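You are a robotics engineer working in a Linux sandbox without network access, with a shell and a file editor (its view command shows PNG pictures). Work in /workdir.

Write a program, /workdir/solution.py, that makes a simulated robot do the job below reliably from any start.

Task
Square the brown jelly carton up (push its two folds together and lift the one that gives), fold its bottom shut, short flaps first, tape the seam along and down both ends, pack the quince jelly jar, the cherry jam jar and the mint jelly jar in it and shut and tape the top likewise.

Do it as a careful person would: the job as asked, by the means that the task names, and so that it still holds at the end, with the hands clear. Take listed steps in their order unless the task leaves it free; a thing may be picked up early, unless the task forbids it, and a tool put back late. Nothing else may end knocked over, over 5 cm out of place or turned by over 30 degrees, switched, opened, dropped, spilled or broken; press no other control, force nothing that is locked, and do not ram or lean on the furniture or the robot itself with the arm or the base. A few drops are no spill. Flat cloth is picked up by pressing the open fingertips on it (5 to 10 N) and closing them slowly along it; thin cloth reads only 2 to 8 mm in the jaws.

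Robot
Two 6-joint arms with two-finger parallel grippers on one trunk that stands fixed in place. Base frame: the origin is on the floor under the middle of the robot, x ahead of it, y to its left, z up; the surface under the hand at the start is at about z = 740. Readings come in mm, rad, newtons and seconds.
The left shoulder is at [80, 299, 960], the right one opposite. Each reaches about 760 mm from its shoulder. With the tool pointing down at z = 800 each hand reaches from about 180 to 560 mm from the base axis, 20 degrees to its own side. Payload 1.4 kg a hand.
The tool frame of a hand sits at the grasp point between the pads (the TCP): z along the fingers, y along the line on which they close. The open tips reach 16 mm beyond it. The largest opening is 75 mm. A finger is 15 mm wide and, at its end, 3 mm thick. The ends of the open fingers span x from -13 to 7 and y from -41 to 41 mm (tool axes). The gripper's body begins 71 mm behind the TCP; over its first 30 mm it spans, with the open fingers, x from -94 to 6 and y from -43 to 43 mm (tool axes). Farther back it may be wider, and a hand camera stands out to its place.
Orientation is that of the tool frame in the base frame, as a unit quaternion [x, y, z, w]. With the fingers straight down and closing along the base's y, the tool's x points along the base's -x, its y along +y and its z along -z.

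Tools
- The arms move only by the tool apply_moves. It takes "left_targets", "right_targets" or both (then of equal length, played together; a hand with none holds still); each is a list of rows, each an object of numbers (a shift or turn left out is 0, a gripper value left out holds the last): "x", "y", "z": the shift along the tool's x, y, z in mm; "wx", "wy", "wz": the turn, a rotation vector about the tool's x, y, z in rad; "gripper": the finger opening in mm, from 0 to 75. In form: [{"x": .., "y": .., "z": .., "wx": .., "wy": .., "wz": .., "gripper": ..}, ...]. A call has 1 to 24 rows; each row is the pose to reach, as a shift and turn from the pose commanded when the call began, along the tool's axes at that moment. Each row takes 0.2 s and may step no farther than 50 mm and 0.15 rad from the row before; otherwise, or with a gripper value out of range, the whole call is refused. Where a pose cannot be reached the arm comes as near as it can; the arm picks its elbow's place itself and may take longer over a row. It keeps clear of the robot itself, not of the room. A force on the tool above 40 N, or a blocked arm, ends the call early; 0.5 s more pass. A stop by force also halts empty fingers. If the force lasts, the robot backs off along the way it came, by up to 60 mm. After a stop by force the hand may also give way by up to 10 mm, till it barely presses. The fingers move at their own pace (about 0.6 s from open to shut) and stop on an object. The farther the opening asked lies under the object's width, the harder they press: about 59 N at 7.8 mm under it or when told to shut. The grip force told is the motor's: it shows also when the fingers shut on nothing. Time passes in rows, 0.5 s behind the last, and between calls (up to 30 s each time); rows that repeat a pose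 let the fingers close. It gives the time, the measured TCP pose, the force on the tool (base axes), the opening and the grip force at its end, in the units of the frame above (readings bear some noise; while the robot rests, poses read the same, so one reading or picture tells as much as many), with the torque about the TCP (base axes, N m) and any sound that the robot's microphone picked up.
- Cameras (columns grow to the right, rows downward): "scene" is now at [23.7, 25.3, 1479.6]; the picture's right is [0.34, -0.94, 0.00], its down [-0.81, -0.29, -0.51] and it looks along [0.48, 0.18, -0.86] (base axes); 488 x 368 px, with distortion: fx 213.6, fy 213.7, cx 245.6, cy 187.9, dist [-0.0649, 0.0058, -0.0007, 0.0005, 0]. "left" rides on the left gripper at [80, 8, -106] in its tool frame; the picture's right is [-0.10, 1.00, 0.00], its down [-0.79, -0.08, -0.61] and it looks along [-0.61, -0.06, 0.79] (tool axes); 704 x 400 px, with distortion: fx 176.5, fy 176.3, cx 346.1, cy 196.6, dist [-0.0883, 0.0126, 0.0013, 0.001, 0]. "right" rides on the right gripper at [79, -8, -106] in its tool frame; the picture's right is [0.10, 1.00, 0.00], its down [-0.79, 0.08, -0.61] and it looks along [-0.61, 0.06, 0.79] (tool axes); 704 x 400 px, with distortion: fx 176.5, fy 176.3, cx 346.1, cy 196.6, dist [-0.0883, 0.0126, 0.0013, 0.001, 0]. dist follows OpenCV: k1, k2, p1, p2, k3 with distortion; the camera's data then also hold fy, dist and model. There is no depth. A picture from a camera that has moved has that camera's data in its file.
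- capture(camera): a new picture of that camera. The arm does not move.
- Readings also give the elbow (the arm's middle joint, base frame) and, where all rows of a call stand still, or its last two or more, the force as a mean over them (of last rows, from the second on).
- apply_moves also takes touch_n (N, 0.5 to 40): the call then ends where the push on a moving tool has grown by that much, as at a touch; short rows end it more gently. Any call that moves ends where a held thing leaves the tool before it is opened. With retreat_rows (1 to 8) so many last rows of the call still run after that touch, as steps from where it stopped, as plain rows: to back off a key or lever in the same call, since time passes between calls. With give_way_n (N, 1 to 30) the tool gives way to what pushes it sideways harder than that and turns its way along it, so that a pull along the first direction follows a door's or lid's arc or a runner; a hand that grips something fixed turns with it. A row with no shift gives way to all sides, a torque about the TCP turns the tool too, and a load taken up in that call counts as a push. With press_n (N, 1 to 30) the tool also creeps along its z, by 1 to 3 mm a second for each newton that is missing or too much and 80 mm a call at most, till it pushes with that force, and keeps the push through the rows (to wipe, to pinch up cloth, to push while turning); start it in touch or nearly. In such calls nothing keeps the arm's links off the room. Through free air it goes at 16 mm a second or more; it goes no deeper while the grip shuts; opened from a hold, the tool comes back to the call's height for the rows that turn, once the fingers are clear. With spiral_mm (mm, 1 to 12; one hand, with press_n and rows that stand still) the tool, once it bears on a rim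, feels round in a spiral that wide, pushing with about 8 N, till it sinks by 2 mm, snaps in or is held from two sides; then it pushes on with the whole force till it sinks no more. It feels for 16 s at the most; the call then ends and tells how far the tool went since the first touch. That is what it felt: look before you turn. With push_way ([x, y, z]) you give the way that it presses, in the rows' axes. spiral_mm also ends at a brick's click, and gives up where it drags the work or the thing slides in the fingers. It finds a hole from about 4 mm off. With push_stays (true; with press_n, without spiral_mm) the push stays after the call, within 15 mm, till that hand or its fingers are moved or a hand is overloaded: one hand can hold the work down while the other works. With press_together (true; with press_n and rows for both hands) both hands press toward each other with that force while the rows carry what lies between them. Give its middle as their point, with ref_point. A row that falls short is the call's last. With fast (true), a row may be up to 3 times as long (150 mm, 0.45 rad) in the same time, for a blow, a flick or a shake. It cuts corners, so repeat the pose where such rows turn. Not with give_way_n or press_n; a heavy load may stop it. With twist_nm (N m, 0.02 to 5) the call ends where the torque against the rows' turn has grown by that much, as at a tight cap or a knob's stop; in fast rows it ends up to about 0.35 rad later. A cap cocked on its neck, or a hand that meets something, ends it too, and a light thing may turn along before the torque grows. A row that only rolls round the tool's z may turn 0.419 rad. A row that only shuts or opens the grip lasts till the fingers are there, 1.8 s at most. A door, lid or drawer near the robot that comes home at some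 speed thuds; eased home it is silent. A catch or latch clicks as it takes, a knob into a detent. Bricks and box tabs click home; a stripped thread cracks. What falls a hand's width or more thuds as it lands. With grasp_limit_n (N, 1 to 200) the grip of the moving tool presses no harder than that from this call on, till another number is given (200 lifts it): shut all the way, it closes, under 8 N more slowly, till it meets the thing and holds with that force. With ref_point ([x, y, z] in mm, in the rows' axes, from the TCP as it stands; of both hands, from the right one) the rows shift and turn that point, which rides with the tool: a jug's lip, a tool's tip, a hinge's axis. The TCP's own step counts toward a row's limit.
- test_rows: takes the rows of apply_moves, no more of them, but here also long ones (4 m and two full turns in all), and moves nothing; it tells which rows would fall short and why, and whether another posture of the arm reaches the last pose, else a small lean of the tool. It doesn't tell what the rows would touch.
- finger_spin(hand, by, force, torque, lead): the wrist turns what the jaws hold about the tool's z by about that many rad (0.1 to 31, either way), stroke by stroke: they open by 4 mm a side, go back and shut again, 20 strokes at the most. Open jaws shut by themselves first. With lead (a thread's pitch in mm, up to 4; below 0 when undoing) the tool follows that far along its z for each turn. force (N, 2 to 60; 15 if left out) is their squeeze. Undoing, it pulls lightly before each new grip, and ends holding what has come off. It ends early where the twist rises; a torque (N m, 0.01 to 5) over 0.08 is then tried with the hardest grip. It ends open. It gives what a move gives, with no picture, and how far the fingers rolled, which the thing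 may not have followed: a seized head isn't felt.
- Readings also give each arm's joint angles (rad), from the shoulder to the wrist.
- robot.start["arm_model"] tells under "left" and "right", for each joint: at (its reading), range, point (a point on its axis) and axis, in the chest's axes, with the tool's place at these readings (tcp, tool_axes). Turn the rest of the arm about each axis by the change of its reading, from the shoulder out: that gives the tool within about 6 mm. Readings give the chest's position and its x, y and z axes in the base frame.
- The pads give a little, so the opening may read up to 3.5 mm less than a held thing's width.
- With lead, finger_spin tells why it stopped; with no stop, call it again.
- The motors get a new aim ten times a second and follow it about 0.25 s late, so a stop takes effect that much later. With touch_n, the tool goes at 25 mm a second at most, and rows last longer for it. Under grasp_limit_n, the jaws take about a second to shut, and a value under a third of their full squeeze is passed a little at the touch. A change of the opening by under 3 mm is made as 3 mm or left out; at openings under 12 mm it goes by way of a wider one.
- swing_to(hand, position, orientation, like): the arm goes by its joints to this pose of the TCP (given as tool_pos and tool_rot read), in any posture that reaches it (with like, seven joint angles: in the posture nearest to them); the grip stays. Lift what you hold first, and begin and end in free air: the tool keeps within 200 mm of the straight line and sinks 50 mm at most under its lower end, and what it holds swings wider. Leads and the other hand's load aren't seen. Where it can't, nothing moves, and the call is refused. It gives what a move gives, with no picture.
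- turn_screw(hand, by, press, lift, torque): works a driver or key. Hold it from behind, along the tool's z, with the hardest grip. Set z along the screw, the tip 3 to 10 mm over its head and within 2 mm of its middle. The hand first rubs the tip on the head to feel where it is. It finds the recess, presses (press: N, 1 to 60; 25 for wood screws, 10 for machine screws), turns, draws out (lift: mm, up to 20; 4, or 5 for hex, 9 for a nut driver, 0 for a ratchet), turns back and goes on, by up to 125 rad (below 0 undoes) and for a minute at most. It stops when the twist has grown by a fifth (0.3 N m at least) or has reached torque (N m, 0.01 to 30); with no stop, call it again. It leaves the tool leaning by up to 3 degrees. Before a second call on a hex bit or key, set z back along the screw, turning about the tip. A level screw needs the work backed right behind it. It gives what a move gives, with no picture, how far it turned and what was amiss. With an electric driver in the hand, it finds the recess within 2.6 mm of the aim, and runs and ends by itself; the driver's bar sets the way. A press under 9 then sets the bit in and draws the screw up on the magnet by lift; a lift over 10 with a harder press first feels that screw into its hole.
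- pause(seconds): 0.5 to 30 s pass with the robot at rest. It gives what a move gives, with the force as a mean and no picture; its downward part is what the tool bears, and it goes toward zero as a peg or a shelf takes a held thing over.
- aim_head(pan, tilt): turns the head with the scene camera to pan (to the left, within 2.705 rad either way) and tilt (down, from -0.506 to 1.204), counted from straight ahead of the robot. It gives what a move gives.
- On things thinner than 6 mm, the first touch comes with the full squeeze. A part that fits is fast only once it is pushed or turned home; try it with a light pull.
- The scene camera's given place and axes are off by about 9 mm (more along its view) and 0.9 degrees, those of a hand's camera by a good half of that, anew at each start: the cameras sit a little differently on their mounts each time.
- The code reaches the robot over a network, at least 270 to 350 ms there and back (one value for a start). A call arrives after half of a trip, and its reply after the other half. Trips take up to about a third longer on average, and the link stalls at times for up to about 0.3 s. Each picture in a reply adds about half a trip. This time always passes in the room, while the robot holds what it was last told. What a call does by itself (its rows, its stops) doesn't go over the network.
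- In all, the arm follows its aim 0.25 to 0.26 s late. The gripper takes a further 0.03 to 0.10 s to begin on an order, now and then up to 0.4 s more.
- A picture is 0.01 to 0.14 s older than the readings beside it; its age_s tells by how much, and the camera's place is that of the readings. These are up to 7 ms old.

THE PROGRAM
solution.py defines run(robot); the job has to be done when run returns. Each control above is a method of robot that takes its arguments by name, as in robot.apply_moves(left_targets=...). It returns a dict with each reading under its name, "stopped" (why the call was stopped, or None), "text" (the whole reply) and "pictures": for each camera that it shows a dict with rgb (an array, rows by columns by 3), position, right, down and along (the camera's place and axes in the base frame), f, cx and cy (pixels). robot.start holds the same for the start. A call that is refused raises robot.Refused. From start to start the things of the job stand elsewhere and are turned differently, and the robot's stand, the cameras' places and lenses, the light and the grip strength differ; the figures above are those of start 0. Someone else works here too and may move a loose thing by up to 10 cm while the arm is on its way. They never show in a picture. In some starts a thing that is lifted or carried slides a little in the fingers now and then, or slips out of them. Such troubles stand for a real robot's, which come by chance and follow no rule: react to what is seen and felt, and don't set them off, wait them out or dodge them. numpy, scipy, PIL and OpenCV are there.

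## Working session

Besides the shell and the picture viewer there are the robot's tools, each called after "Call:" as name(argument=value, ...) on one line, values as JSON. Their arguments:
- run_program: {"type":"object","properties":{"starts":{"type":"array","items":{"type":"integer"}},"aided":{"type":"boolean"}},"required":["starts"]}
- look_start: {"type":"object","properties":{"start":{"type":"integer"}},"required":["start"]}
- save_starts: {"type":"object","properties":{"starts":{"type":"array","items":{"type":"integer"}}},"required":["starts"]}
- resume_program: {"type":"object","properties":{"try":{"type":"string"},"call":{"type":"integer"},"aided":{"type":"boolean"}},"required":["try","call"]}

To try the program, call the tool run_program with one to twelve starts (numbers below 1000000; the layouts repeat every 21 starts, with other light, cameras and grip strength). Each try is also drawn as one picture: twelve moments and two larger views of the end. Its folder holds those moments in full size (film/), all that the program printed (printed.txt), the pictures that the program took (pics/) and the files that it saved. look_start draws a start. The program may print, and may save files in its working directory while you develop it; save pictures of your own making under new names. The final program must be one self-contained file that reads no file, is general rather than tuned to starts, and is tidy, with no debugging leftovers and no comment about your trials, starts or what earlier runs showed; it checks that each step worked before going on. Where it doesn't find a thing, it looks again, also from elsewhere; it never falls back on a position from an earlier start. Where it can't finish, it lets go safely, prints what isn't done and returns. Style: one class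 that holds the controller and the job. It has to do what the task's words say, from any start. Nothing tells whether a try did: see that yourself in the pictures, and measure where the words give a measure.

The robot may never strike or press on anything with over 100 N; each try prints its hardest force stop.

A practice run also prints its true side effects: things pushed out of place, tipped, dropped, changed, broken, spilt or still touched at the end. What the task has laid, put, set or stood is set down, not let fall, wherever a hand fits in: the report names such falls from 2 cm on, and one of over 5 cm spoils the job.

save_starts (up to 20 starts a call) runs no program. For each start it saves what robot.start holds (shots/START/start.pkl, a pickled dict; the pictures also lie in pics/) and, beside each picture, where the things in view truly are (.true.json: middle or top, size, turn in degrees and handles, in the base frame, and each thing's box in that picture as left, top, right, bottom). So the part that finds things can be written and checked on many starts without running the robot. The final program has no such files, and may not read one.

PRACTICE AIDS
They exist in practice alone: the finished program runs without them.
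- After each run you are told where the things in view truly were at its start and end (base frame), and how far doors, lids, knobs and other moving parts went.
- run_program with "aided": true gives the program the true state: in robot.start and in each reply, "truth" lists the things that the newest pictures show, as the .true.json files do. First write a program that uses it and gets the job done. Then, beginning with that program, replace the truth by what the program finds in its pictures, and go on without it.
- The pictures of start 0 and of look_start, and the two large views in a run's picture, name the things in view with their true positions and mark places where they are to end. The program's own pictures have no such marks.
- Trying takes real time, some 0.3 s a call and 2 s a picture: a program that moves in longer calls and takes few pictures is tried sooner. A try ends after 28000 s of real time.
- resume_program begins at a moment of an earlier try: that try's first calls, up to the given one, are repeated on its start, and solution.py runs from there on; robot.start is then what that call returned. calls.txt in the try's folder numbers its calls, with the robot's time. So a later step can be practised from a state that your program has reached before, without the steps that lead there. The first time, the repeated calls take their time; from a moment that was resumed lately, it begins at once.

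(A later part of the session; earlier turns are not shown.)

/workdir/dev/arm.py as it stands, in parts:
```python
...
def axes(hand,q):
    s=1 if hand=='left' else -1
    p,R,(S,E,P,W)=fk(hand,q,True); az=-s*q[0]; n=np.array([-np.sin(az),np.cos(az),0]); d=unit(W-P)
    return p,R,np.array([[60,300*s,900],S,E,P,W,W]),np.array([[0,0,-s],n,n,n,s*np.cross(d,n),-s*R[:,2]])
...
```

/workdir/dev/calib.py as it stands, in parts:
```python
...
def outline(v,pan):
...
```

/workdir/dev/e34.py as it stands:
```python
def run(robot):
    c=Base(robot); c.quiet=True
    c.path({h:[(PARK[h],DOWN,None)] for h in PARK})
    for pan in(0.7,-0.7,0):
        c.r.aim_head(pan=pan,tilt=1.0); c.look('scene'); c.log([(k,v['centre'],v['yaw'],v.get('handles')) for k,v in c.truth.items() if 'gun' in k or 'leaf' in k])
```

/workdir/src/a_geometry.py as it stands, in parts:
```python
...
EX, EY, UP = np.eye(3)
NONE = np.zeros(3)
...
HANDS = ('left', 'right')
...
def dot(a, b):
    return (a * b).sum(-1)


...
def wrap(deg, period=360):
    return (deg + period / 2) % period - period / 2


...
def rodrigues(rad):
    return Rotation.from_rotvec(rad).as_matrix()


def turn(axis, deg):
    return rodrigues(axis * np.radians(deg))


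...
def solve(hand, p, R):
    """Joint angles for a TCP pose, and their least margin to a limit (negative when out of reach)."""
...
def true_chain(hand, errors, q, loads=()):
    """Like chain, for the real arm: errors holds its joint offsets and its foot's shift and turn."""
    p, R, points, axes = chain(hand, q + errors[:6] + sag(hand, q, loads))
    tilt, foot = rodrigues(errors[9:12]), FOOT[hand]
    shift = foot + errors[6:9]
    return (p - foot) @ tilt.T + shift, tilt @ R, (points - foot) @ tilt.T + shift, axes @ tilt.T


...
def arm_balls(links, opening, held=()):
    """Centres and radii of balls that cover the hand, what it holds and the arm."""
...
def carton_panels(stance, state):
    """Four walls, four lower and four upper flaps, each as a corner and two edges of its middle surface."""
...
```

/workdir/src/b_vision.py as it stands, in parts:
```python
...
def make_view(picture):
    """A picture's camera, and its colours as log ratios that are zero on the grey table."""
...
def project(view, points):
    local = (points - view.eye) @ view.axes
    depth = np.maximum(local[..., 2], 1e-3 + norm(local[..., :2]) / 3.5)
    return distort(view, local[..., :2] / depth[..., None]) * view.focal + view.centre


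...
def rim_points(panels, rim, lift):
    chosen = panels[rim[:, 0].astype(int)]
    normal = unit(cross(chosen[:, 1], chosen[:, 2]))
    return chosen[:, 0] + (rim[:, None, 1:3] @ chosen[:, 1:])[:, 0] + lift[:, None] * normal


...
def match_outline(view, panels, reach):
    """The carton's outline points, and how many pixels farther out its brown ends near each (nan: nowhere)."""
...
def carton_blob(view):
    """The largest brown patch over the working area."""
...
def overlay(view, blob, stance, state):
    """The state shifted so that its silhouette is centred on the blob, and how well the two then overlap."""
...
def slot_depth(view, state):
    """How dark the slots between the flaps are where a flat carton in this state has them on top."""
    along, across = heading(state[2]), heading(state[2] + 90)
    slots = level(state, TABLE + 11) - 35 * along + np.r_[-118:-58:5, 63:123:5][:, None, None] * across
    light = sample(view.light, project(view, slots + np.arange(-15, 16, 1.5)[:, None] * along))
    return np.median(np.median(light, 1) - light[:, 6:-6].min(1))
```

```bash
cd /workdir; for f in e3 e4 e5 e11 e19 e20 e24 e28 e31 e33 e34; do echo "#### $f"; cat dev/$f.py; done
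```

```text
#### e3
def run(robot):
    c=Base(robot); rng=np.random.default_rng(1)
    down=frame([0,0,-1],[0,1,0])
    park={'left':np.array([280,480,1000.]),'right':np.array([280,-480,1000.])}
    c.path({h:[(park[h],down,None)] for h in park})
    c.r.aim_head(pan=0,tilt=1.0); c.look('scene')
    T=c.truth; ins=T['inside']; o=np.array(ins['top'])+rot([0,0,1],ins['yaw'])@[75,44,-70]
    for h,s in(('left',1),('right',-1)):
        k=0
        while k<26:
            p=np.array([rng.uniform(250,600),s*rng.uniform(-100,350),rng.uniform(880,1060)])
            R=Rot.random(random_state=rng).as_matrix()
            q,m=ik(h,p,R)
            cam=p+R@[80,0,-106]; v=R.T@unit(o-cam)
            ang=np.degrees(np.arctan2(-v[0],v[2]))
            if m<0.1 or R[2,2]>-0.1 or abs(v[1])>0.6 or not -10<ang<(10 if abs(v[1])<.4 else 45) or cam[2]<920: continue
            q0=ik(h,*c.cmd[h])[0]; ok=True
            for t in np.linspace(0,1,15):
                pp,RR,L=fk(h,q0+(q-q0)*t,True)
                pts=np.array([pp,L[3],L[2],pp+RR@[80,0,-106],pp+RR@[-94,0,-80]])
                if pts[:,2].min()<870 or pts[:,0].min()<190 or pts[:,0].max()>720 or (s*pts[:,1]).min()<-200: ok=False
            if not ok: continue
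            c.joint(h,p,R); c.r.pause(seconds=0.5); c.look(h); k+=1
        c.move(h,c.cmd[h][0]+[0,0,0]); c.joint(h,park[h],down)
#### e4
def run(robot):
    c=Base(robot,6)
    c.r.aim_head(pan=0,tilt=1.0)
    c.quiet=True
    carry(c,'left',[517,249],[300,560],frame([0.2,0,-1],[0,1,0]),frame([0.2,0,-1],[0,1,0]))
    carry(c,'right',[336,-267],[270,-600],z=808)
    carry(c,'left',[635,-6],[400,560],frame([0.9,-0.5,-1],[0.5,1,0]),frame([1,0.25,-1],[-0.25,1,0]))
    c.quiet=False
    def at(o,yaw,x,z): return np.array([*o,740.])+rot(UP,yaw)@[x,0,z]
    R=frame([0.2,0,-1],[0,1,0]); loc={'left':(-60,8),'right':(210,12)}
    for h in HANDS: c.joint(h,tcp(at((478,25),-104,loc[h][0],70),R),R,0)
    P=(TIP,[0,0,-6])
    c.path({h:[(tcp(at((478,25),-104,*loc[h]),R),R,0),(tcp(at((478,25),-104,*loc[h]),R),R,0,P)] for h in HANDS},step=20)
    c.look('scene'); c.angles()
    c.path({h:[(tcp(at((400,75),-90,*loc[h]),R),R,0,P)] for h in HANDS},step=10); c.angles()
    c.path({h:[(tcp(at((400,75),-90,loc[h][0],70),R),R,0)] for h in HANDS}); c.look('scene'); c.angles()
    c.save('slid')
    t=c.truth['back wall']; t2=c.truth['left wall']; u=np.array(t['pivot'])-t2['centre']; u[2]=0; u=unit(u); o=np.array(t2['centre'])+35*u; o[2]=740
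    RL=side(1,50,u); RR=side(-1,50,u)
    c.joint('left',tcp(o-125*u+50*UP,RL),RL,0); c.joint('right',tcp(o+275*u+50*UP,RR),RR,0)
    c.path({'left':[(tcp(o-125*u+1*UP,RL),RL,0)],'right':[(tcp(o+275*u+6*UP,RR),RR,0)]}); c.settle(*HANDS)
    c.look('left','right','scene'); c.save('ready')
    for f in(2,6,10,14,18,22,26,30,34):
        c.path({'left':[(tcp(o-111*u+1*UP,RL),RL,0,(TIP,f*u))],'right':[(tcp(o+261*u+6*UP,RR),RR,0,(TIP,-f*u))]}); c.angles()
        if c.truth['left wall']['now']>8: break
    c.look('left','right','scene'); c.save('push')
#### e5
def run(robot):
    c=Base(robot,6,('008','ready'))
    u=np.array([0,-1.,0]); o=np.array([408,66,740.]); RL=side(1,50); RR=side(-1,50)
    def ang():
        T=c.truth; c.log('   ',[(k,T[k]['now'],T[k]['centre']) for k in('left wall','back wall') if k in T]); return T['left wall']['now']
    def wp(t,f,r=150,out=1):
        t=np.radians(t); e=u*np.cos(t)+UP*np.sin(t); n=u*np.sin(t)-UP*np.cos(t)
        return (tcp(o-111*u+1*UP,RL),RL,0,(TIP,f*u-UP)),(tcp(o+110*u+3*UP+(r+1)*e+out*n,RR),RR,0,(TIP,-f*u))
    def go(*W,**kw): c.path({'left':[w[0] for w in W],'right':[w[1] for w in W]},**kw)
    go(wp(1.5,3),wp(1.5,10)); go(wp(6,12)); ang()
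    for f in(15,18,21,24,27,30):
        go(wp(6,f))
        if ang()>3.5: break
    go(wp(7,10),wp(10,7),wp(15,5)); ang()
    go(wp(25,4),wp(35,4)); ang(); c.look('scene','right')
    go(wp(45,3,148,3),wp(55,3,145,4),wp(65,3,140,5)); ang()
    go(wp(65,0,140,30)); ang(); c.last=c.r.pause(seconds=3); c.take(c.last); ang()
    go(wp(60,0,125,5),wp(70,2,125,5),wp(80,2,125,5),wp(90,2,125,5),wp(100,2,125,5)); ang(); c.look('scene','right','left')
    go(wp(90,0,125,25)); ang(); c.last=c.r.pause(seconds=3); c.take(c.last); ang(); c.look('scene'); c.angles()
    c.save('square')
#### e11
def run(robot):
    c=Base(robot,6,('010','square')); c.quiet=True
    c.move('right',c.goal['right'][0]+[0,-40,60]); o,C,t=true_carton(c); u=C[:,0].copy(); u[2]=0
    f=o-75*(u*np.cos(np.radians(t))+UP*np.sin(np.radians(t))); f[2]=743
    RL=side(1,58,u)
    def fork(a,out=0,Fr=0,Ft=0):
        t=np.radians(a); e=u*np.cos(t)+UP*np.sin(t); n=u*np.sin(t)-UP*np.cos(t); b=unit(e+u)
        R=side(-1,min(62,90-a/2),u); corner=f+110*u+150*e+3/np.sin(t/2)*b
        return (tcp(corner-(12/np.tan(t/2)-out)*b,R),R,24,(TIP,-Fr*e-Ft*n))
    c.path({'left':[(tcp(f-114*u+0*UP,RL),RL,0)],'right':[fork(t,50)]}); c.path({'right':[fork(t,0)]},step=15); c.look('right')
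    c.path({'right':[fork(a,0,1,min(3,1+(a-t)/20)) for a in np.linspace(t,80,6)]+[fork(a,0,4,3) for a in(90,98,106)]}); true_carton(c)
    c.move('left',tcp(f-215*u+25*UP,RL)); true_carton(c)
    c.path({'right':[fork(a,0,4,3) for a in(114,122)]}); c.move('left',tcp(f-290*u+60*UP,side(1,35,u)),side(1,35,u))
    c.path({'right':[fork(a,0,3,3) for a in(130,136,141)]}); true_carton(c); c.look('scene'); c.log(c.force('right'))
    c.path({'right':[fork(a,0,2,(a-90)/20) for a in(130,120,110,100,90)]+[fork(88,0),fork(85,50)]}); o,C,t=true_carton(c)
    c.save('square2')
    X=C[:,0].copy(); X[2]=0
    c.move('right',c.goal['right'][0]+[0,-120,0]); c.move('left',c.goal['left'][0]+[0,0,100])
    o,C,t=turn(c,o,X,95,48)
    c.save('stood')
    c.path({h:[(c.goal[h][0]+[0,0,130],c.goal[h][1],0)] for h in HANDS})
    X=C[:,0].copy(); X[2]=0
    def short(a,out=0,r=58,F=0):
        w={}
        for h,s in(('left',1),('right',-1)):
            t=np.radians(a); i=s*X; way=UP*np.cos(t)+i*np.sin(t); n=UP*np.sin(t)-i*np.cos(t)
            z=lean(i,np.interp(a,[0,90,140],[50,35,25])); R=frame(z,np.cross(z,-i))
            w[h]=(tcp(o+46.75*UP-110*i+r*way+(5+out)*n,R),R,0,(TIP,-F*n))
        return w
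    w=short(0,30)
    for h in HANDS: c.joint(h,*w[h][:3])
    c.quiet=False
    for A in((0,15,30,45),(60,75,90),(105,120)):
        both(c,*[short(a,F=min(3,a/20)) for a in A]); true_carton(c)
    both(c,short(100),short(80),short(70,10),short(50,20,70)); true_carton(c); c.look('scene')
    both(c,*[short(a,F=min(3,a/30)) for a in(60,80,100,120,130,140)]); true_carton(c); c.look('scene')
    both(c,short(120),short(100),short(80),short(70,10),short(50,20,70)); true_carton(c); c.look('scene')
    c.save('shorts')
#### e19
def run(robot):
    c=Base(robot,6,('024','stood')); c.quiet=True
    o,C,t=true_carton(c); X=C[:,0].copy(); X[2]=0
    def F(): c.log('      F',c.force('left').round(1),c.force('right').round(1))
    def f(A,o=o,**k): fold(c,o,X,111.5,46.75,A,g=20,**k); F()
    f([0],out=30)
    for a in(0,10,20,30,50,70,95): f([a],F=0)
    c.log('drag'); d=np.array([1.,0,0])
    for k in(10,20,30,20,0,-20,0): f([95],o=o+k*d,r=35,F=4)
    o,C,t=true_carton(c); X=C[:,0].copy(); X[2]=0
    def deep(A):
        both(c,*[{hh:flap_wp(o+46.75*UP-s*111.5*X,s*X,a,np.interp(a,[0,90,150],[60,45,20]),55,0,3,20)[0] for hh,s in(('left',1),('right',-1))} for a in A]); true_carton(c); F()
    deep([95,110,125,140]); deep([150]); c.last=c.r.pause(seconds=10); c.take(c.last); true_carton(c); deep([140,120,100,80,60])
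    c.path({h:[(c.goal[h][0]+[0,s*110,50],c.goal[h][1],0)] for h,s in(('left',1),('right',-1))}); c.save('shorts')
    o,C,t=spin(c,o,90,-10,890,[390,0])
    c.path({h:[(c.goal[h][0]+[0,s*40,0],c.goal[h][1],0)] for h,s in(('left',1),('right',-1))})
    i=np.cross(dirn(0),UP); o=np.array([390,0,866.])
    both(c,clamp(o+25*UP,i,0,50,0,15,78,70)); both(c,clamp(o+25*UP,i,0,0,0,15,78,70),step=12); both(c,clamp(o+25*UP,i,0,0,3,15,78,70))
    both(c,clamp(o+25*UP,i,0,0,0,15,78,70),clamp(o+25*UP,i,0,25,0,15,78,70),step=12); o,C,t=true_carton(c); c.save('aligned')
    fold(c,o,i,76.5,50.5,[0],out=25)
    for A in([0],[10],[20],[30],[50],[70],[90]): fold(c,o,i,76.5,50.5,A,r=50,F=2); F()
    c.look('scene'); true_carton(c); c.save('longs')
#### e20
def run(robot):
    c=Base(robot,6,('030','shorts')); c.quiet=True
    o,C,t=true_carton(c)
    c.joint('right',[400,-400,950],DOWN,60)
    take_gun(c,'right',np.array([539,-406,769.]),rot(UP,10),gun_grip(0,False,-75))
    put_gun(c,'right',np.array([400,-440,769.]),rot(UP,80)); c.look('scene'); true_gun(c)
    c.save('staged')
    h,(o,C,t)=drag(c,o,psi_of(C),[410,30],160,992)
    d=dirn(160); i=np.cross(UP,d); AZ={'left':-65,'right':65}; S=(('left',1),('right',-1))
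    c.move('left',c.goal['left'][0]+[-20,200,0])
    for h,s in S: c.joint(h,*poke(o-s*150*i+140*UP,AZ[h],60)[:3])
    o,C,t=true_carton(c); c.save('placed'); assert np.linalg.norm(o[:2]-[410,30])<20
    def rep():
        for h,s in S:
            p,F=tip_now(c,h); e=p-(o+50.5*UP-s*76.5*i); c.log('    ',h[0],'in %.0f up %.0f along %.0f'%(s*e@i,e[2],e@d),'F in %.1f up %.1f al %.1f'%(s*F@i,F[2],F@d))
    def f(A,F,r=58,out=0):
        W=[]
        for a in A:
            W.append({})
            for h,s in S:
                p,f=flap_pt(o+50.5*UP-s*76.5*i,s*i,a,r,out,F); W[-1][h]=poke(p+s*d*np.clip(a/90,0,1)*30,AZ[h],np.interp(a,[0,90],[60,45]),0,f)
        both(c,*W); true_carton(c); rep()
    f([0],0,out=25); f([0],0)
    for a,F in((15,3),(30,4),(50,5),(70,6),(90,7),(90,10)): f([a],F)
    c.save('longs')
    at=lambda across,along,up=0:o+(54.5+up)*UP+across*i+along*d
    c.path({'left':[poke(at(0,48),-65,45,50,-10*UP),poke(at(0,48),-65,45,50,-18*UP)]},step=8); true_carton(c); rep(); c.look('scene')
    c.path({'right':[poke(at(18,-30),65,45),poke(at(150,-30,100),65,45)]}); true_carton(c); rep(); c.look('scene'); c.save('held')
    g,G=true_gun(c)
    c.joint('right',[380,-400,980],DOWN,60)
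    take_gun(c,'right',g,G,gun_grip(20,True,-50)); c.look('right'); gun_now(c,'right')
    G=gun_axes(d,0); r=o-160*d+5*UP
    c.joint('right',*gun_wp(c,r+[0,-150,60],G)[:2]); c.path({'right':[gun_wp(c,r,G)]}); c.look('scene','left'); gun_now(c,'right'); true_carton(c); c.save('gun')
#### e24
def run(robot):
    c=Base(robot,6,('039','placed')); c.quiet=True
    o,C,t=true_carton(c)
    d=dirn(psi_of(C)); i=np.cross(UP,d)
    longs(c,o,d,err=6); c.look('scene'); c.save('held')
    g,G=np.array([398,-440,769.]),rot(UP,80)
    c.joint('right',[380,-400,980],DOWN,60)
    take_gun(c,'right',g,G,gun_grip(20,True,-50)); gun_now(c,'right')
    G=gun_axes(d,0); r=o-160*d+5*UP
    c.joint('right',*gun_wp(c,r+[-40,-120,20],gun_axes(dirn(130),0))[:2]); c.path({'right':[gun_wp(c,r,G)]}); gun_now(c,'right'); o,C,t=true_carton(c); c.save('gun')
    stroke(c,o,dirn(psi_of(C)))
    c.look('scene'); c.joint('right',*gun_wp(c,np.array([400,-300,950.]),gun_axes(dirn(120),0))[:2]); c.look('scene'); true_carton(c)
    at=lambda across,along,up=0:o+(54.5+up)*UP+across*i+along*d
    c.path({'left':[poke(at(-52,20),-105,45,0),poke(at(-150,20,80),-65,60,0)]}); true_carton(c); c.save('taped'); c.look('scene')
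#### e28
def run(robot):
    c=Base(robot,6,('049','aligned')); c.quiet=True
    o,C,t=true_carton(c)
    o,C,t=tip_over(c,o[0],866,925,420,853); c.look('scene'); c.save('half')
    o,C,t=tip_over(c,o[0]-14,853,885,345,806,a0=-42)
    for h in HANDS: c.joint(h,PARK[h],DOWN,75)
    c.look('scene'); true_carton(c); c.log([(k,v['centre']) for k,v in c.truth.items() if 'jar' in k or 'gun' in k]); c.save('flipped')
#### e31
def run(robot):
    c=Base(robot,6,('054','flipped')); c.quiet=True
    o,C,t=true_carton(c); d=dirn(179); seen=dict(c.truth)
    for h,jar,x,y,th in(('left','cherry jam jar',76,-23,10),('right','mint jelly jar',46,24,4),('left','quince jelly jar',-4,-18,0)):
        while not pack(c,h,np.array(seen[jar]['centre']),o,d,x,y,th): seen.update(c.truth)
        c.look('scene'); o,C,t=true_carton(c); d=dirn(psi_of(C)); d*=-np.sign(d[0])
    c.save('packed')
    h,(o,C,t)=drag(c,o,psi_of(C),[400,0],90,918); c.log(jars(c)); c.joint(h,PARK[h],DOWN,20); c.save('across')
    X=dirn(psi_of(C)+180); o,C,t=top_shorts(c,o,X); c.look('scene'); c.log(jars(c)); c.save('shorts')
    for h in HANDS: c.joint(h,PARK[h],DOWN,20)
    h,(o,C,t)=drag(c,o,psi_of(C),[450,10],150,918); c.log(jars(c)); c.joint(h,PARK[h],DOWN,20); c.look('scene'); o,C,t=true_carton(c); c.save('station')
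    top_longs(c,o,dirn(psi_of(C))); c.look('scene'); c.save('held')
#### e33
def run(robot):
    c=Base(robot,6,('059','station')); c.quiet=True
    o,C,t=c.mem['carton']; d=dirn(psi_of(C))
    top_longs(c,o,d); c.look('scene'); c.save('held')
    assert c.truth['back top flap']['now']>80
    g,G=np.array([397,-444,769.]),rot(UP,80)
    c.joint('right',[380,-400,980],DOWN,60)
    take_gun(c,'right',g,G,gun_grip(20,True,-50)); gun_now(c,'right')
    G=gun_axes(d,0); r=o-160*d+5*UP
    assert c.joint('right',*gun_wp(c,r+[-40,-120,20],gun_axes(dirn(130),0))[:2]); c.path({'right':[gun_wp(c,r,G)]}); gun_now(c,'right'); o,C,t=true_carton(c); c.look('right'); c.save('gun')
    stroke(c,o,d)
    c.look('scene'); c.joint('right',*gun_wp(c,np.array([400,-300,950.]),gun_axes(dirn(120),0))[:2]); c.look('scene'); true_carton(c)
    i=np.cross(UP,d); at=lambda across,along,up=0:o+(54.5+up)*UP+across*i+along*d
    c.path({'left':[poke(at(-52,20),-105,45,0),poke(at(-150,20,80),-65,60,0)]}); true_carton(c); c.save('taped'); c.look('scene')
#### e34
def run(robot):
    c=Base(robot); c.quiet=True
    c.path({h:[(PARK[h],DOWN,None)] for h in PARK})
    for pan in(0.7,-0.7,0):
        c.r.aim_head(pan=pan,tilt=1.0); c.look('scene'); c.log([(k,v['centre'],v['yaw'],v.get('handles')) for k,v in c.truth.items() if 'gun' in k or 'leaf' in k])
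```

```bash
cd /workdir; cat dev/an.py dev/vis.py dev/calib4.py mk.sh lg.sh v.py; ls runs; ls shots/0 shots/0/pics; cat shots/0/pics/000_scene.true.json | head -c 3500
```

```text
import sys,pickle,glob,numpy as np
sys.path.insert(0,'/workdir/dev')
from kin import *
np.set_printoptions(precision=3,suppress=True,linewidth=170)
def rundir(n):
    return sorted(glob.glob('/workdir/runs/%s*'%n))[-1] if n!='L' else sorted(glob.glob('/workdir/runs/*'),key=lambda x:int(x.split('/')[-1].split('_')[0]))[-1]
def load(n):
    out=[]; f=open(rundir(n)+'/calls.pkl','rb')
    while True:
        try: out.append(pickle.load(f))
        except EOFError: return out
def jac(m,q):
    p0,R0=fk_model(m,q); J=[]
    for i in(0,1,3,4,5,6):
        d=np.array(q,float); d[i]+=1e-5; p,R=fk_model(m,d)
        J.append(np.r_[(p-p0)/1000,Rot.from_matrix(R@R0.T).as_rotvec()]/1e-5)
    return np.array(J).T
def pose(r,h): return np.array(r[h+'_tool_pos']),Rot.from_quat(r[h+'_tool_rot']).as_matrix()
import cv2
from scipy.optimize import least_squares
UP=np.array([0,0,1.])
class View:
    def __init__(s,pic):
        s.rgb=pic['rgb']; s.R=Rot.from_matrix(np.column_stack([pic['right'],pic['down'],pic['along']])).as_matrix(); s.t=np.array(pic['position'],float)
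        s.f=np.array([pic['f'],pic.get('fy',pic['f'])]); s.c=np.array([pic['cx'],pic['cy']]); s.dist=np.array(pic['dist'],float)
        im=cv2.GaussianBlur(s.rgb.astype(np.float32),(0,0),0.6)+2
        lg=np.log(im); rb=lg[...,0]-lg[...,2]; gm=lg[...,1]-(lg[...,0]+lg[...,2])/2
        s.lum=np.log(im.mean(2))
        ok=(im.mean(2)>60)&(im.max(2)<245)&(np.abs(rb)<0.35)
        a=np.percentile(rb[ok],25); b=np.median(gm[ok&(rb<a+0.05)])
        s.warm=rb-a; s.green=gm-b
        s.opp=(im[...,0]*np.exp(-a)-im[...,2])
    def distort(s,x):
        k1,k2,p1,p2,k3=s.dist; r2=(x**2).sum(-1,keepdims=True); a,b=x[...,:1],x[...,1:]
        return x*(1+r2*(k1+r2*(k2+r2*k3)))+np.concatenate([2*p1*a*b+p2*(r2+2*a*a),p1*(r2+2*b*b)+2*p2*a*b],-1)
    def project(s,P,R=None,t=None):
        X=(np.asarray(P)-(s.t if t is None else t))@(s.R if R is None else R)
        x=X[...,:2]/np.maximum(X[...,2:],1e-3+np.linalg.norm(X[...,:2],axis=-1,keepdims=True)/3.5)
        return s.distort(x)*s.f+s.c
    def rays(s,uv):
        d=(np.asarray(uv,float)-s.c)/s.f; x=d.copy()
        for _ in range(25): x+=0.7*(d-s.distort(x))
        v=np.concatenate([x,np.ones_like(x[...,:1])],-1)@s.R.T
        return v/np.linalg.norm(v,axis=-1,keepdims=True)
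    def on_plane(s,uv,z):
        v=s.rays(uv); return s.t+v*((z-s.t[2])/np.minimum(v[...,2:],-1e-3))
    def sample(s,img,uv):
        u=np.asarray(uv,np.float32).reshape(-1,uv.shape[-2],2)
        return cv2.remap(img,u[...,0],u[...,1],cv2.INTER_LINEAR,borderMode=cv2.BORDER_REPLICATE).reshape(uv.shape[:-1]+img.shape[2:])
    def inside(s,uv,m=3):
        h,w=s.lum.shape
        return (uv[...,0]>m)&(uv[...,0]<w-1-m)&(uv[...,1]>m)&(uv[...,1]<h-1-m)

def carton_panels(open_deg,flaps):
    """Mid-surface rectangles (origin, edge a, edge b) in the carton's frame: x along the front wall, y to the top flaps, z inward from the front wall's outer face."""
    t=np.radians(open_deg); e=np.array([np.cos(t),0,np.sin(t)]); X=np.array([1.,0,0]); Y=np.array([0,1.,0])
    a=np.array([-110,0,3.]); corners=[a,a+220*X,a+220*X+150*e,a+150*e]
    walls=[]; fl=[]
    for k in range(4):
        p,q=corners[k],corners[(k+1)%4]; d=unit(q-p); inward=np.cross(d,Y); L=np.linalg.norm(q-p); h=46.75 if k%2 else 50.5
        walls.append((p-1.5*inward-h*Y,d*L,2*h*Y))
        for j,sg in enumerate((-1,1)):
            f=np.radians(flaps[4*j+k]); way=sg*Y*np.cos(f)+inward*np.sin(f); out=sg*Y*np.sin(f)-inward*np.cos(f)
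            fl.append((p+sg*h*Y+1.5*out+2*d,d*(L-4),76*way))
    return np.array(walls+fl[0::2]+fl[1::2])

def hits(panels,o,d):
    """distances along rays d from o to every panel (inf where missed)"""
    O,A,B=panels[:,0],panels[:,1],panels[:,2]; N=np.cross(A,B)
    with np.errstate(all='ignore'):
        t=((O-o)*N).sum(1)/(d@N.T)
        a=(((o-O)*A).sum(1)+t*(d@A.T))/(A*A).sum(1); b=(((o-O)*B).sum(1)+t*(d@B.T))/(B*B).sum(1)
    return np.where((t>0)&(a>=0)&(a<=1)&(b>=0)&(b<=1),t,np.inf)
import sys,json; sys.path.insert(0,'/workdir/dev')
from an import *
exec(open('/workdir/dev/arm.py').read())
from scipy.optimize import least_squares
D=pickle.load(open('/workdir/tmp/calib.pkl','rb'))
SD=np.r_[[.035]*6,[5]*3,[.02]*3,[6]*3,[.008]*3]
def fit(c1,c2,show=False):
  tot=[];out={}
  for run,rows in D.items():
    for h in('left','right'):
      rs=[r for r in rows if r['h']==h and r['sd'].max()<4 and r['e']<0.45]
      mount=(rs[0]['R'].T@(rs[0]['t0']-rs[0]['p']),rs[0]['R'].T@rs[0]['R0']); o=np.array([60,300 if h=='left' else -300,900.])
      T=[torques(h,r['q'],[],True) for r in rs]
      def res(x):
        x=x*SD; out=[]; B=rv(x[9:12])
        for r,t in zip(rs,T):
            p,R=fk(h,r['q']+x[:6]+np.radians(c1*t+c2*np.tanh(t/.05))); p=o+B@(p-o)+x[6:9]; R=B@R
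            t,Rc=p+R@(mount[0]+x[12:15]),R@rv(x[15:18])@mount[1]; dR=Rot.from_matrix(r['dR']@r['R0']@Rc.T).as_rotvec()
            out+=[r['t0']+r['dt']-t+np.cross(dR,np.array([450,0,750])-t),np.degrees(dR)*3]
        return np.r_[np.concatenate(out),x/SD]
      s=least_squares(res,np.zeros(18),loss='soft_l1',f_scale=2); e=s.fun[:-18].reshape(-1,6); x=s.x*SD; tot.append(s.cost)
      if show: print(run,h,'rms mm %.1f deg %.2f'%(np.sqrt((e[:,:3]**2).mean()),np.sqrt((e[:,3:]**2).mean())/3),np.degrees(x[:6]).round(1),x[6:9].round(1),np.degrees(x[9:12]).round(1),x[12:15].round(1),np.degrees(x[15:]).round(1))
      out.setdefault(run.split('start')[1],{})[h]=x.tolist()
  print(c1,c2,np.round(tot),round(sum(tot))); return out
A=np.array
json.dump(fit(A([.05,.05,.04,.12,.26,.2]),A([0,0,0,.15,.15,.15])),open('/workdir/dev/cal.json','w'))
#!/bin/bash
cd /workdir; (sed '/^if __name__/,$d' dev/kin.py; cat dev/arm.py dev/base.py; cat "$@") > solution.py; python3 -m py_compile solution.py
#!/bin/bash
cat $(ls -dt /workdir/runs/${1:-}* | head -1)/log.txt
#!/usr/bin/env python3
"""v.py run cols scale name[:x0,y0,x1,y1] ...  (hand pictures are turned by 180 degrees; crop applies after turning)"""
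import sys,glob,cv2,numpy as np
run=sorted(glob.glob('/workdir/runs/%s*'%sys.argv[1]))[-1] if sys.argv[1]!='L' else sorted(glob.glob('/workdir/runs/*'),key=lambda x:int(x.split('/')[-1].split('_')[0]))[-1]
cols=int(sys.argv[2]); sc=float(sys.argv[3]); ims=[]
for a in sys.argv[4:]:
    n,_,crop=a.partition(':')
    for f in sorted(glob.glob(run+'/pics/'+n+'*.png')) or sorted(glob.glob(run+'/'+n+'*.png')):
        if '000_' in f and n.startswith('*'): continue
        i=cv2.imread(f)
        if '/pics/' in f and 'scene' not in f: i=cv2.rotate(i,cv2.ROTATE_180)
        if crop:
            x0,y0,x1,y1=map(int,crop.split(',')); i=i[y0:y1,x0:x1]
        i=cv2.resize(i,None,fx=sc,fy=sc,interpolation=cv2.INTER_CUBIC if sc>1 else cv2.INTER_AREA)
        cv2.putText(i,f.split('/')[-1][:-4],(3,14),cv2.FONT_HERSHEY_SIMPLEX,0.5,(0,255,255),1)
        ims.append(i)
h=max(i.shape[0] for i in ims); w=max(i.shape[1] for i in ims); rows=(len(ims)+cols-1)//cols
M=np.zeros((rows*h,min(cols,len(ims))*w,3),np.uint8)
for k,i in enumerate(ims):
    r,c=divmod(k,cols); M[r*h:r*h+i.shape[0],c*w:c*w+i.shape[1]]=i
cv2.imwrite('/workdir/tmp/m.png',M); print(run,len(ims),M.shape)
002_start1
003_start6
004_start6
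005_start6
006_start27
006_start6
006_start8
007_start6
008_start6
009_start6
010_start6
011_start6
012_start6
013_start6
014_start6
015_start6
016_start6
017_start6
018_start6
019_start6
020_start6
021_start6
022_start6
023_start6
024_start6
025_start6
026_start6
027_start6
028_start6
029_start6
030_start6
031_start6
032_start6
033_start6
034_start6
035_start6
036_start6
037_start6
038_start6
039_start6
040_start6
041_start6
042_start6
043_start6
044_start6
045_start6
046_start6
047_start6
048_start6
049_start6
050_start6
051_start6
052_start6
053_start6
054_start6
055_start6
056_start6
057_start6
058_start6
059_start6
060_start6
061_start6
062_start10
062_start2
062_start20
shots/0:
pics
start.pkl

shots/0/pics:
000_left.json
000_left.png
000_left.true.json
000_right.json
000_right.png
000_right.true.json
000_scene.json
000_scene.png
000_scene.true.json
{"time_s": 0.0, "things": [{"name": "quince jelly jar", "centre": [372.0, 409.0, 776.0], "size": [54.0, 54.0, 72.0], "yaw": 60.0, "tilt": 0, "foot_top_z": [740.0, 812.0], "box": [174, 166, 191, 187]}, {"name": "brown jelly carton inside", "top": [494.0, 92.0, 818.0], "size": [208.0, 138.0], "yaw": 8.0}, {"name": "cherry jam jar", "centre": [264.0, 201.0, 776.0], "size": [54.0, 54.0, 72.0], "yaw": 71.0, "tilt": 0, "foot_top_z": [740.0, 812.0], "box": [213, 207, 230, 228]}, {"name": "mint jelly jar", "centre": [477.0, -93.0, 776.0], "size": [54.0, 54.0, 72.0], "yaw": 130.0, "tilt": 0, "foot_top_z": [740.0, 812.0]}, {"name": "brown jelly carton left bottom flap", "centre": [465.0, 47.0, 748.0], "handles": [[493.0, 21.0, 749.0]], "moves": "turns", "axis": [0.99, 0.14, 0.03], "pivot": [459.0, 85.0, 748.0], "now": 0.0, "shut_open": [90.0, 0.0], "box": [265, 171, 287, 206]}, {"name": "brown jelly carton left wall", "centre": [453.0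, 131.0, 748.0], "moves": "turns", "axis": [0.14, -0.99, 0.0], "pivot": [527.0, 142.0, 749.0], "now": 2.0, "shut_open": [90.0, 0.0], "box": [241, 167, 271, 203]}, {"name": "brown jelly carton front bottom flap", "centre": [500.0, 48.0, 742.0], "handles": [[469.0, 14.0, 742.0]], "moves": "turns", "axis": [-0.99, -0.14, 0.0], "pivot": [495.0, 86.0, 742.0], "now": 0.0, "shut_open": [90.0, 0.0]}, {"name": "brown jelly carton left top flap", "centre": [441.0, 215.0, 748.0], "handles": [[437.0, 245.0, 748.0]], "moves": "turns", "axis": [-0.99, -0.14, -0.03], "pivot": [446.0, 178.0, 748.0], "now": 0.0, "shut_open": [90.0, 0.0], "box": [222, 164, 248, 198]}, {"name": "brown jelly carton front top flap", "centre": [475.0, 224.0, 742.0], "handles": [[471.0, 254.0, 742.0]], "moves": "turns", "axis": [0.99, 0.14, 0.0], "pivot": [480.0, 186.0, 742.0], "now": 0.0, "shut_open": [90.0, 0.0], "box": [221, 163, 247, 198]}, {"name": "brown jelly carton back bottom flap", "centre": [648.0, 69.0, 751.0], "handles": [[688.0, 45.0, 751.0]], "moves": "turns", "axis": [0.99, 0.14, 0.0], "pivot": [643.0, 107.0, 751.0], "now": 0.0, "shut_open": [90.0, 0.0], "box": [272, 144, 293, 170]}]}
```

```bash
cd /workdir; ls runs/062_start10/pics runs/061_start6/pics runs/058_start6/pics; python3 - <<'E'
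import cv2,glob,numpy as np
ims=[cv2.imread(f) for r in('062_start2','062_start10','062_start20') for f in sorted(glob.glob('runs/%s/pics/*scene.png'%r))[1:]]
cv2.imwrite('tmp/m.png',np.vstack([np.hstack(ims[k:k+3]) for k in(0,3,6)]))
E
```

```text
runs/058_start6/pics:
280_scene.json
280_scene.png
294_scene.json
294_scene.png
309_scene.json
309_scene.png
324_scene.json
324_scene.png
341_scene.json
341_scene.png
344_scene.json
344_scene.png
354_scene.json
354_scene.png

runs/061_start6/pics:
359_scene.json
359_scene.png
363_scene.json
363_scene.png
377_scene.json
377_scene.png
392_scene.json
392_scene.png
401_right.json
401_right.png
440_scene.json
440_scene.png
442_scene.json
442_scene.png
444_scene.json
444_scene.png

runs/062_start10/pics:
000_left.json
000_left.png
000_right.json
000_right.png
000_scene.json
000_scene.png
003_scene.json
003_scene.png
005_scene.json
005_scene.png
007_scene.json
007_scene.png
```

View /workdir/tmp/m.png

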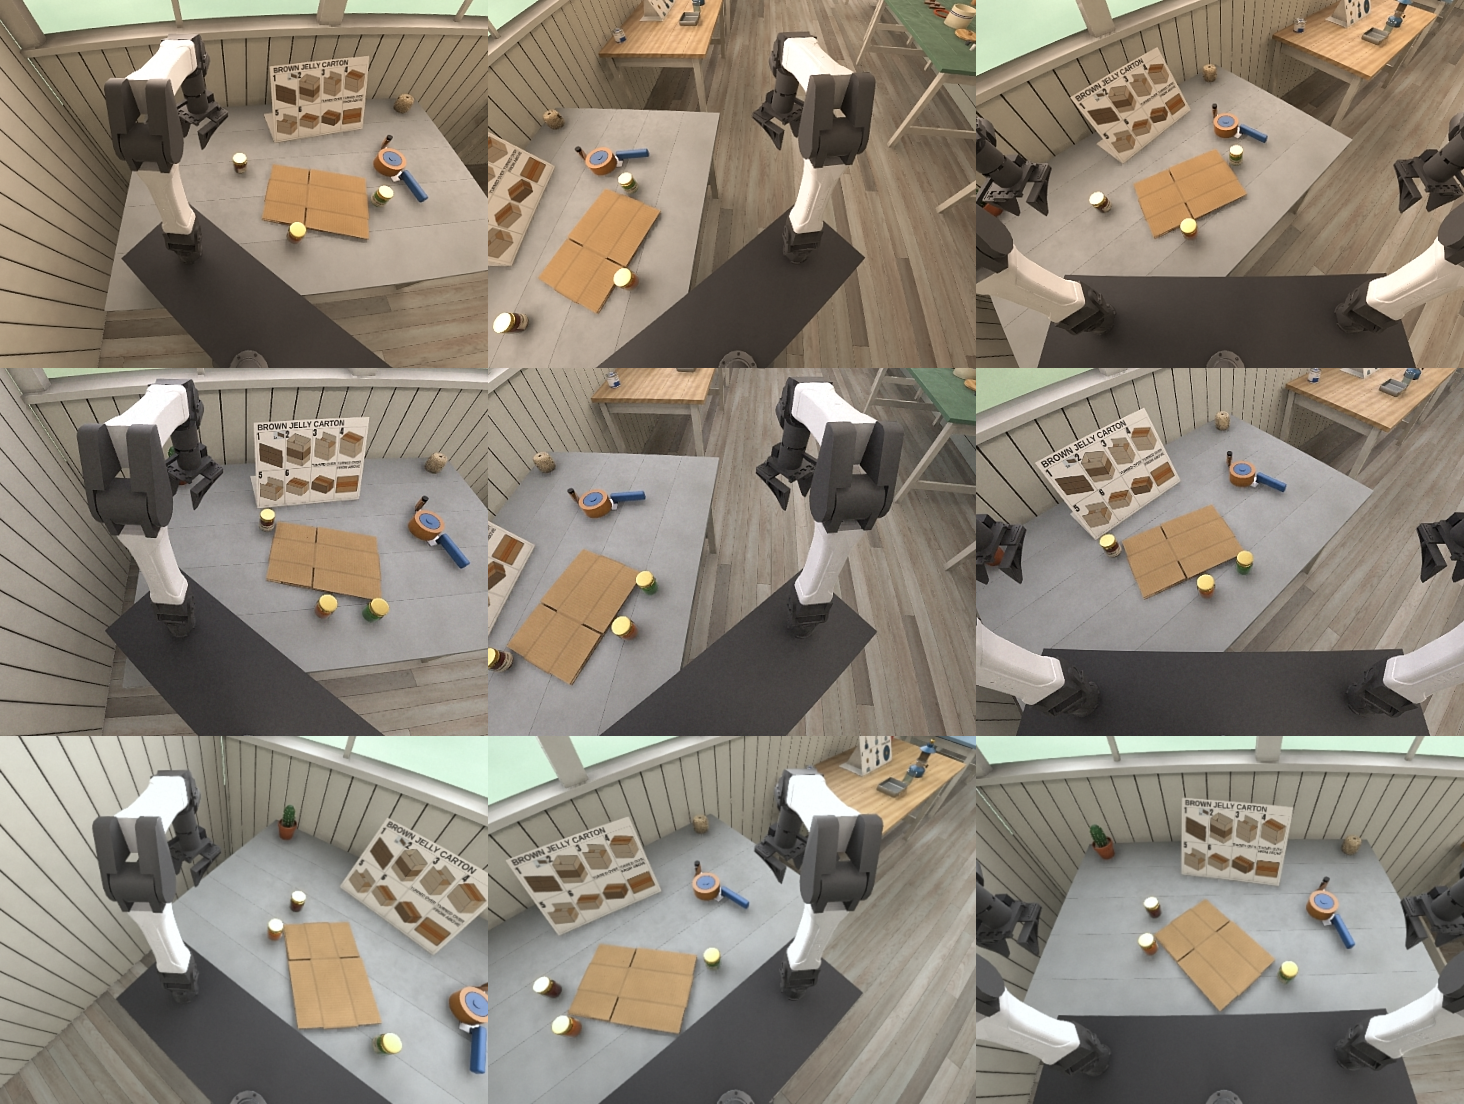

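```bash
cd /workdir; cat >> src/b_vision.py <<'E'


# ---------------------------------------------------------------- calibration

# One estimate holds each arm's errors with its camera's, those of the scene camera, and the carton's state.
PARTS = {'left': np.arange(18), 'right': 18 + np.arange(18), 'scene': 36 + np.arange(6)}
CARTON = 42 + np.arange(12)
ARM_SPREAD = np.repeat([0.035, 5, 0.02, 5, 0.008], [6, 3, 3, 3, 3])
SPREAD = np.r_[ARM_SPREAD, ARM_SPREAD, 5, 5, 9, 0.01, 0.01, 0.01, np.zeros(12)]
JITTER = np.repeat([1.2, 0.005], 3)     # of a hand's camera from one picture to the next


def place_camera(view, estimate, jitter=np.zeros(6)):
    errors = estimate[PARTS[view.name]]
    p, R = view.told if view.name == 'scene' else true_chain(view.name, errors, view.q, view.loads)[:2]
    view.eye = p + R @ (view.mount[0] + errors[-6:-3] + jitter[:3])
    view.axes = R @ rodrigues(errors[-3:] + jitter[3:]) @ view.mount[1]


def refine(view, stance, estimate, covariance):
    """Updates the estimate from the carton's outline. Also gives the share of the outline that then fits."""
    size = len(estimate)
    start = np.r_[estimate, np.zeros(6)]
    prior = np.diag(np.r_[np.zeros(size), (JITTER * (0.15 if view.name == 'scene' else 1)) ** 2])
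    prior[:size, :size] = covariance
    spread = np.sqrt(np.diag(prior))
    active = [k for k in np.r_[PARTS[view.name], CARTON, size:size + 6] if spread[k] > 0]

    def panels_at(x):
        place_camera(view, x, x[size:])
        return carton_panels(stance, x[CARTON])

    def seen_at(x):
        points = rim_points(panels_at(x), rim, lift)
        return dot(project(view, points), across)

    x, reach = start, 28
    for _ in range(7):
        rim, lift, _, across, offset = match_outline(view, panels_at(x), reach)
        found = np.isfinite(offset)
        if found.sum() < 20:
            return estimate, covariance, 0
        slopes, now = np.zeros((len(rim), size + 6)), seen_at(x)
        for k in active:
            slopes[:, k] = (seen_at(x + 0.01 * spread[k] * (np.arange(size + 6) == k)) - now) / (0.01 * spread[k])
        slopes, miss = slopes[found], offset[found]
        wanted, expected = miss + slopes @ (x - start), slopes @ prior @ slopes.T
        reach = min(reach, 2 + 3 * np.sqrt(np.median(np.diag(expected))))
        for scale in (reach / 2, reach / 4, reach / 6):
            noise = 0.4 ** 2 * max(1, found.sum() / 30) * (1 + (miss / max(scale, 0.6)) ** 2) * max(1, scale / 2)
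            gain = np.linalg.solve(expected + np.diag(noise), slopes @ prior).T
            x = start + gain @ wanted
            miss = wanted - slopes @ (x - start)
        reach = max(3, round(reach * 0.6))
    panels_at(x)
    after = (prior - gain @ slopes @ prior)[:size, :size]
    return x[:size], (after + after.T) / 2, np.count_nonzero(np.abs(miss) < 1.2) / len(rim)
E
mkdir -p t; cat > t/lib.py <<'E'
import pickle,glob,sys,time
exec(open('/workdir/src/a_geometry.py').read()); exec(open('/workdir/src/b_vision.py').read())
np.set_printoptions(precision=1,suppress=True,linewidth=190)
def load(n):
    d=sorted(glob.glob('/workdir/runs/%s'%n) or glob.glob('/workdir/runs/%s*'%n))[-1]
    out=[]; f=open(d+'/calls.pkl','rb')
    while True:
        try: out.append(pickle.load(f))
        except EOFError: return out
def reading(r,h): return np.array(r[h+'_tool_pos']),Rotation.from_quat(r[h+'_tool_rot']).as_matrix()
def mounts(start):
    M={'scene':(NONE,np.eye(3))}
    for h in HANDS:
        v=make_view(start['pictures'][h]); p,R=reading(start,h); M[h]=(R.T@(v.eye-p),R.T@v.axes)
    return M
def view_of(pic,name,last,M,est):
    v=make_view(pic); v.name=name; v.mount=M[name]; v.told=(v.eye,v.axes); v.loads=[]; v.rgb=pic['rgb']
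    if name!='scene':
        R=v.axes@M[name][1].T; v.q=solve(name,v.eye-R@M[name][0],R)[0]
    place_camera(v,est); C=[];Rr=[]
    for h in HANDS:
        c,r=arm_balls(true_chain(h,est[PARTS[h]],solve(h,*reading(last,h))[0]),last[h+'_grip_width'])
        if h==name: c,r=c[:6],r[:6]
        C.append(c);Rr.append(r)
    v.balls=(np.concatenate(C),np.concatenate(Rr)); return v
def truth_flat(r):
    for t in r.get('truth',[]):
        if t['name']=='brown jelly carton inside':
            return np.r_[(np.array(t['top'])+turn(UP,t['yaw'])@[75,44,0])[:2],t['yaw']]
def draw(v,panels,im=None,sc=2):
    im=cv2.resize(v.rgb[...,::-1].copy(),None,fx=sc,fy=sc,interpolation=cv2.INTER_CUBIC)
    rim,lift,pts,across,off=match_outline(v,panels,3)
    for p,o in zip(project(v,pts),off): cv2.circle(im,tuple(np.round((p+.5)*sc-.5).astype(int)),1,(0,255,0) if abs(o)<1.2 else (0,0,255),-1)
    return im
def sheet(ims,cols,name='/workdir/tmp/m.png'):
    h=max(i.shape[0] for i in ims); w=max(i.shape[1] for i in ims); M=np.zeros(((len(ims)+cols-1)//cols*h,cols*w,3),np.uint8)
    for k,i in enumerate(ims): M[k//cols*h:k//cols*h+i.shape[0],k%cols*w:k%cols*w+i.shape[1]]=i
    cv2.imwrite(name,M)
E
cat > t/t1.py <<'E'
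exec(open('/workdir/t/lib.py').read())
import json
cal=json.load(open('/workdir/dev/cal.json'))
for run in('006_start6','006_start8','006_start27'):
    D=load(run); M=mounts(D[0][2]); est=np.zeros(54); cov=np.diag(SPREAD**2); first=True; shares=[]; t0=time.time()
    for name,kw,r in D:
        if 'left_tool_pos' in r: last=r
        if name!='capture': continue
        cam=kw['camera']; v=view_of(r['pictures'][cam],cam,last,M,est)
        if first:
            blob=carton_blob(v); res=[overlay(v,blob,'lying',np.r_[450,0,a,2,np.zeros(8)]) for a in range(0,180,10)]
            iou,st=max(res,key=lambda x:x[0]); T=truth_flat(r); print(run,'iou',iou,st[:3],T)
            st[2]=T[2]+wrap(st[2]-T[2],180)
            est[CARTON]=st; cov[CARTON,CARTON]=np.r_[20,20,6,0.3,np.zeros(8)]**2; first=False
        e,c,share=refine(v,'lying',est,cov); shares.append(int(share*100))
        if share>.5: est,cov=e,c
        if len(shares)==1: print(' scene',est[CARTON][:4],slot_depth(v,est[CARTON]),slot_depth(v,est[CARTON]+180*(np.arange(12)==2)))
    print(shares,time.time()-t0); print(est[CARTON][:4],T,'scene',est[36:39],np.degrees(est[39:42]))
    for h in HANDS:
        x=est[PARTS[h]]; y=np.array(cal[run.split('start')[1]][h]); k=np.r_[[57.3]*6,[1]*3,[57.3]*3,[1]*3,[57.3]*3]
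        print(h,x*k); print(h,y*k); print('  sd',np.sqrt(np.diag(cov))[PARTS[h]]*k)
E
python3 t/t1.py
```

```text
006_start6 iou 0.9251689732861281 [479.7 -43.2  80. ] [ 459.5  -47.4 -104. ]
 scene [ 475.2  -44.8 -103.8    1.9] 0.35555172 0.0019214153
[97, 94, 83, 95, 96, 94, 95, 98, 96, 97, 89, 89, 96, 96, 93, 96, 90, 99, 94, 95, 93, 93, 93, 96, 91, 93, 97, 87, 98, 93, 95, 96, 99, 98, 90, 78, 70, 93, 87, 86, 91, 94, 80, 83, 86, 83, 94, 100, 98, 96, 82, 94, 89] 8.581428289413452
[ 461.7  -52.9 -104.2    1.8] [ 459.5  -47.4 -104. ] scene [ 1.8  5.  -7.2] [-0.7  0.5  0.2]
left [-0.3  0.4 -0.3 -0.6 -2.5  4.8 -0.4  4.6 -2.8  0.3 -1.2  0.1  5.9  3.9 -6.2 -0.1  0.4 -0.3]
left [-0.5  0.1 -0.1 -0.5 -2.6  4.9 -2.8  6.5 -4.9  0.1 -1.2  0.2  5.8  4.4 -7.7 -0.2  0.4 -0.2]
  sd [1.  0.3 0.4 0.4 0.1 0.5 3.9 3.3 1.9 0.1 0.2 1.  0.5 1.1 1.1 0.1 0.1 0.4]
right [ 0.1  0.2 -0.8  2.   1.  -1.5  6.9 -2.2 -5.1  0.2 -0.6  0.   6.4 -0.7  1.1  0.5  0.  -0.1]
right [ 0.3 -0.1 -0.4  1.9  1.2 -1.4  7.5  2.7 -2.4 -0.1 -0.5  0.1  6.2 -0.3 -0.5  0.3 -0.  -0.1]
  sd [1.  0.2 0.3 0.4 0.1 0.5 3.9 3.3 1.7 0.1 0.2 1.  0.5 1.1 0.8 0.1 0.1 0.4]
006_start8 iou 0.937540663630449 [ 433.4 -102.8   70. ] [ 426.7  -94.  -112. ]
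 scene [ 430.9 -101.  -111.8    2. ] 0.44427896 0.006554365
[98, 96, 96, 88, 89, 95, 92, 96, 100, 96, 92, 100, 80, 98, 92, 70, 98, 100, 96, 94, 91, 92, 78, 94, 85, 87, 93, 95, 98, 59, 79, 84, 88, 88, 93, 92, 87, 80, 95, 92, 92, 97, 99, 88, 80, 96, 86, 96, 91, 96, 90, 98, 93] 8.409379243850708
[ 426.7  -96.9 -111.4    1.6] [ 426.7  -94.  -112. ] scene [-0.8  2.3  0.9] [-0.3 -0.2 -0.2]
left [ -0.6   1.   -0.9   2.1  -2.    2.3   4.   -0.3  -5.2   0.4  -1.6   0.1 -12.2   5.    7.9   0.2  -0.5  -0.2]
left [ -0.6   0.4  -0.5   2.1  -2.    2.3   4.9   2.5  -5.    0.3  -1.3   0.2 -12.    4.1   9.1   0.1  -0.6  -0.2]
  sd [1.  0.3 0.3 0.3 0.1 0.5 4.  3.3 1.6 0.1 0.2 1.  0.5 1.  0.9 0.1 0.1 0.4]
right [ 0.5  0.6 -0.7  0.3  1.8 -2.4 -1.7 -0.8 -7.1  0.4 -1.3  0.2 -2.1 -4.6 -1.8 -0.4 -0.1 -0. ]
right [ 0.4  0.3 -0.4  0.2  1.8 -2.2  0.1  4.3 -3.8 -0.2 -1.2  0.1 -1.7 -4.5 -2.3 -0.4 -0.2 -0. ]
  sd [1.  0.2 0.3 0.3 0.1 0.5 3.9 3.3 1.6 0.1 0.2 1.  0.4 1.  0.8 0.1 0.1 0.4]
006_start27 iou 0.9537597234226448 [448.2 -51.7  80. ] [ 459.5  -47.4 -104. ]
 scene [ 451.5  -49.2 -103.5    2. ] 0.44723177 0.003686428
[98, 97, 82, 96, 99, 93, 95, 94, 91, 93, 91, 89, 99, 95, 88, 88, 86, 99, 88, 90, 95, 95, 92, 96, 84, 90, 97, 84, 100, 92, 94, 99, 98, 98, 88, 80, 70, 92, 86, 89, 86, 94, 82, 85, 87, 83, 99, 100, 96, 94, 82, 98, 89] 8.33805251121521
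[ 457.2  -51.9 -104.1    1.8] [ 459.5  -47.4 -104. ] scene [ 0.4 -0.4 13.4] [0.4 0.2 0.6]
left [-0.4  0.4 -0.5 -0.4 -2.6  4.5 -6.   2.6 -4.2  0.3 -1.3  0.1 -6.2  2.5  3.3  0.1 -0.2 -0.3]
left [-0.7 -0.1 -0.  -0.5 -2.7  4.6 -4.6  5.5 -3.5  0.3 -1.1  0.2 -7.7  3.1  3.6  0.2 -0.1 -0.2]
  sd [1.  0.3 0.4 0.4 0.1 0.5 3.9 3.3 1.9 0.1 0.2 1.  0.6 1.  1.1 0.1 0.1 0.4]
right [ 0.2  0.2 -0.8  2.   1.  -1.2  2.8 -2.3 -4.4  0.2 -0.6  0.1  9.3 -2.3 -1.9  0.2 -0.2 -0. ]
right [ 0.3  0.1 -0.6  2.   1.2 -1.1  7.1  2.8 -3.1 -0.1 -0.6  0.1  9.1 -1.5 -3.1  0.2 -0.2 -0. ]
  sd [1.  0.2 0.3 0.3 0.1 0.5 3.8 3.2 1.7 0.1 0.2 1.  0.5 1.1 0.8 0.1 0.1 0.4]
```

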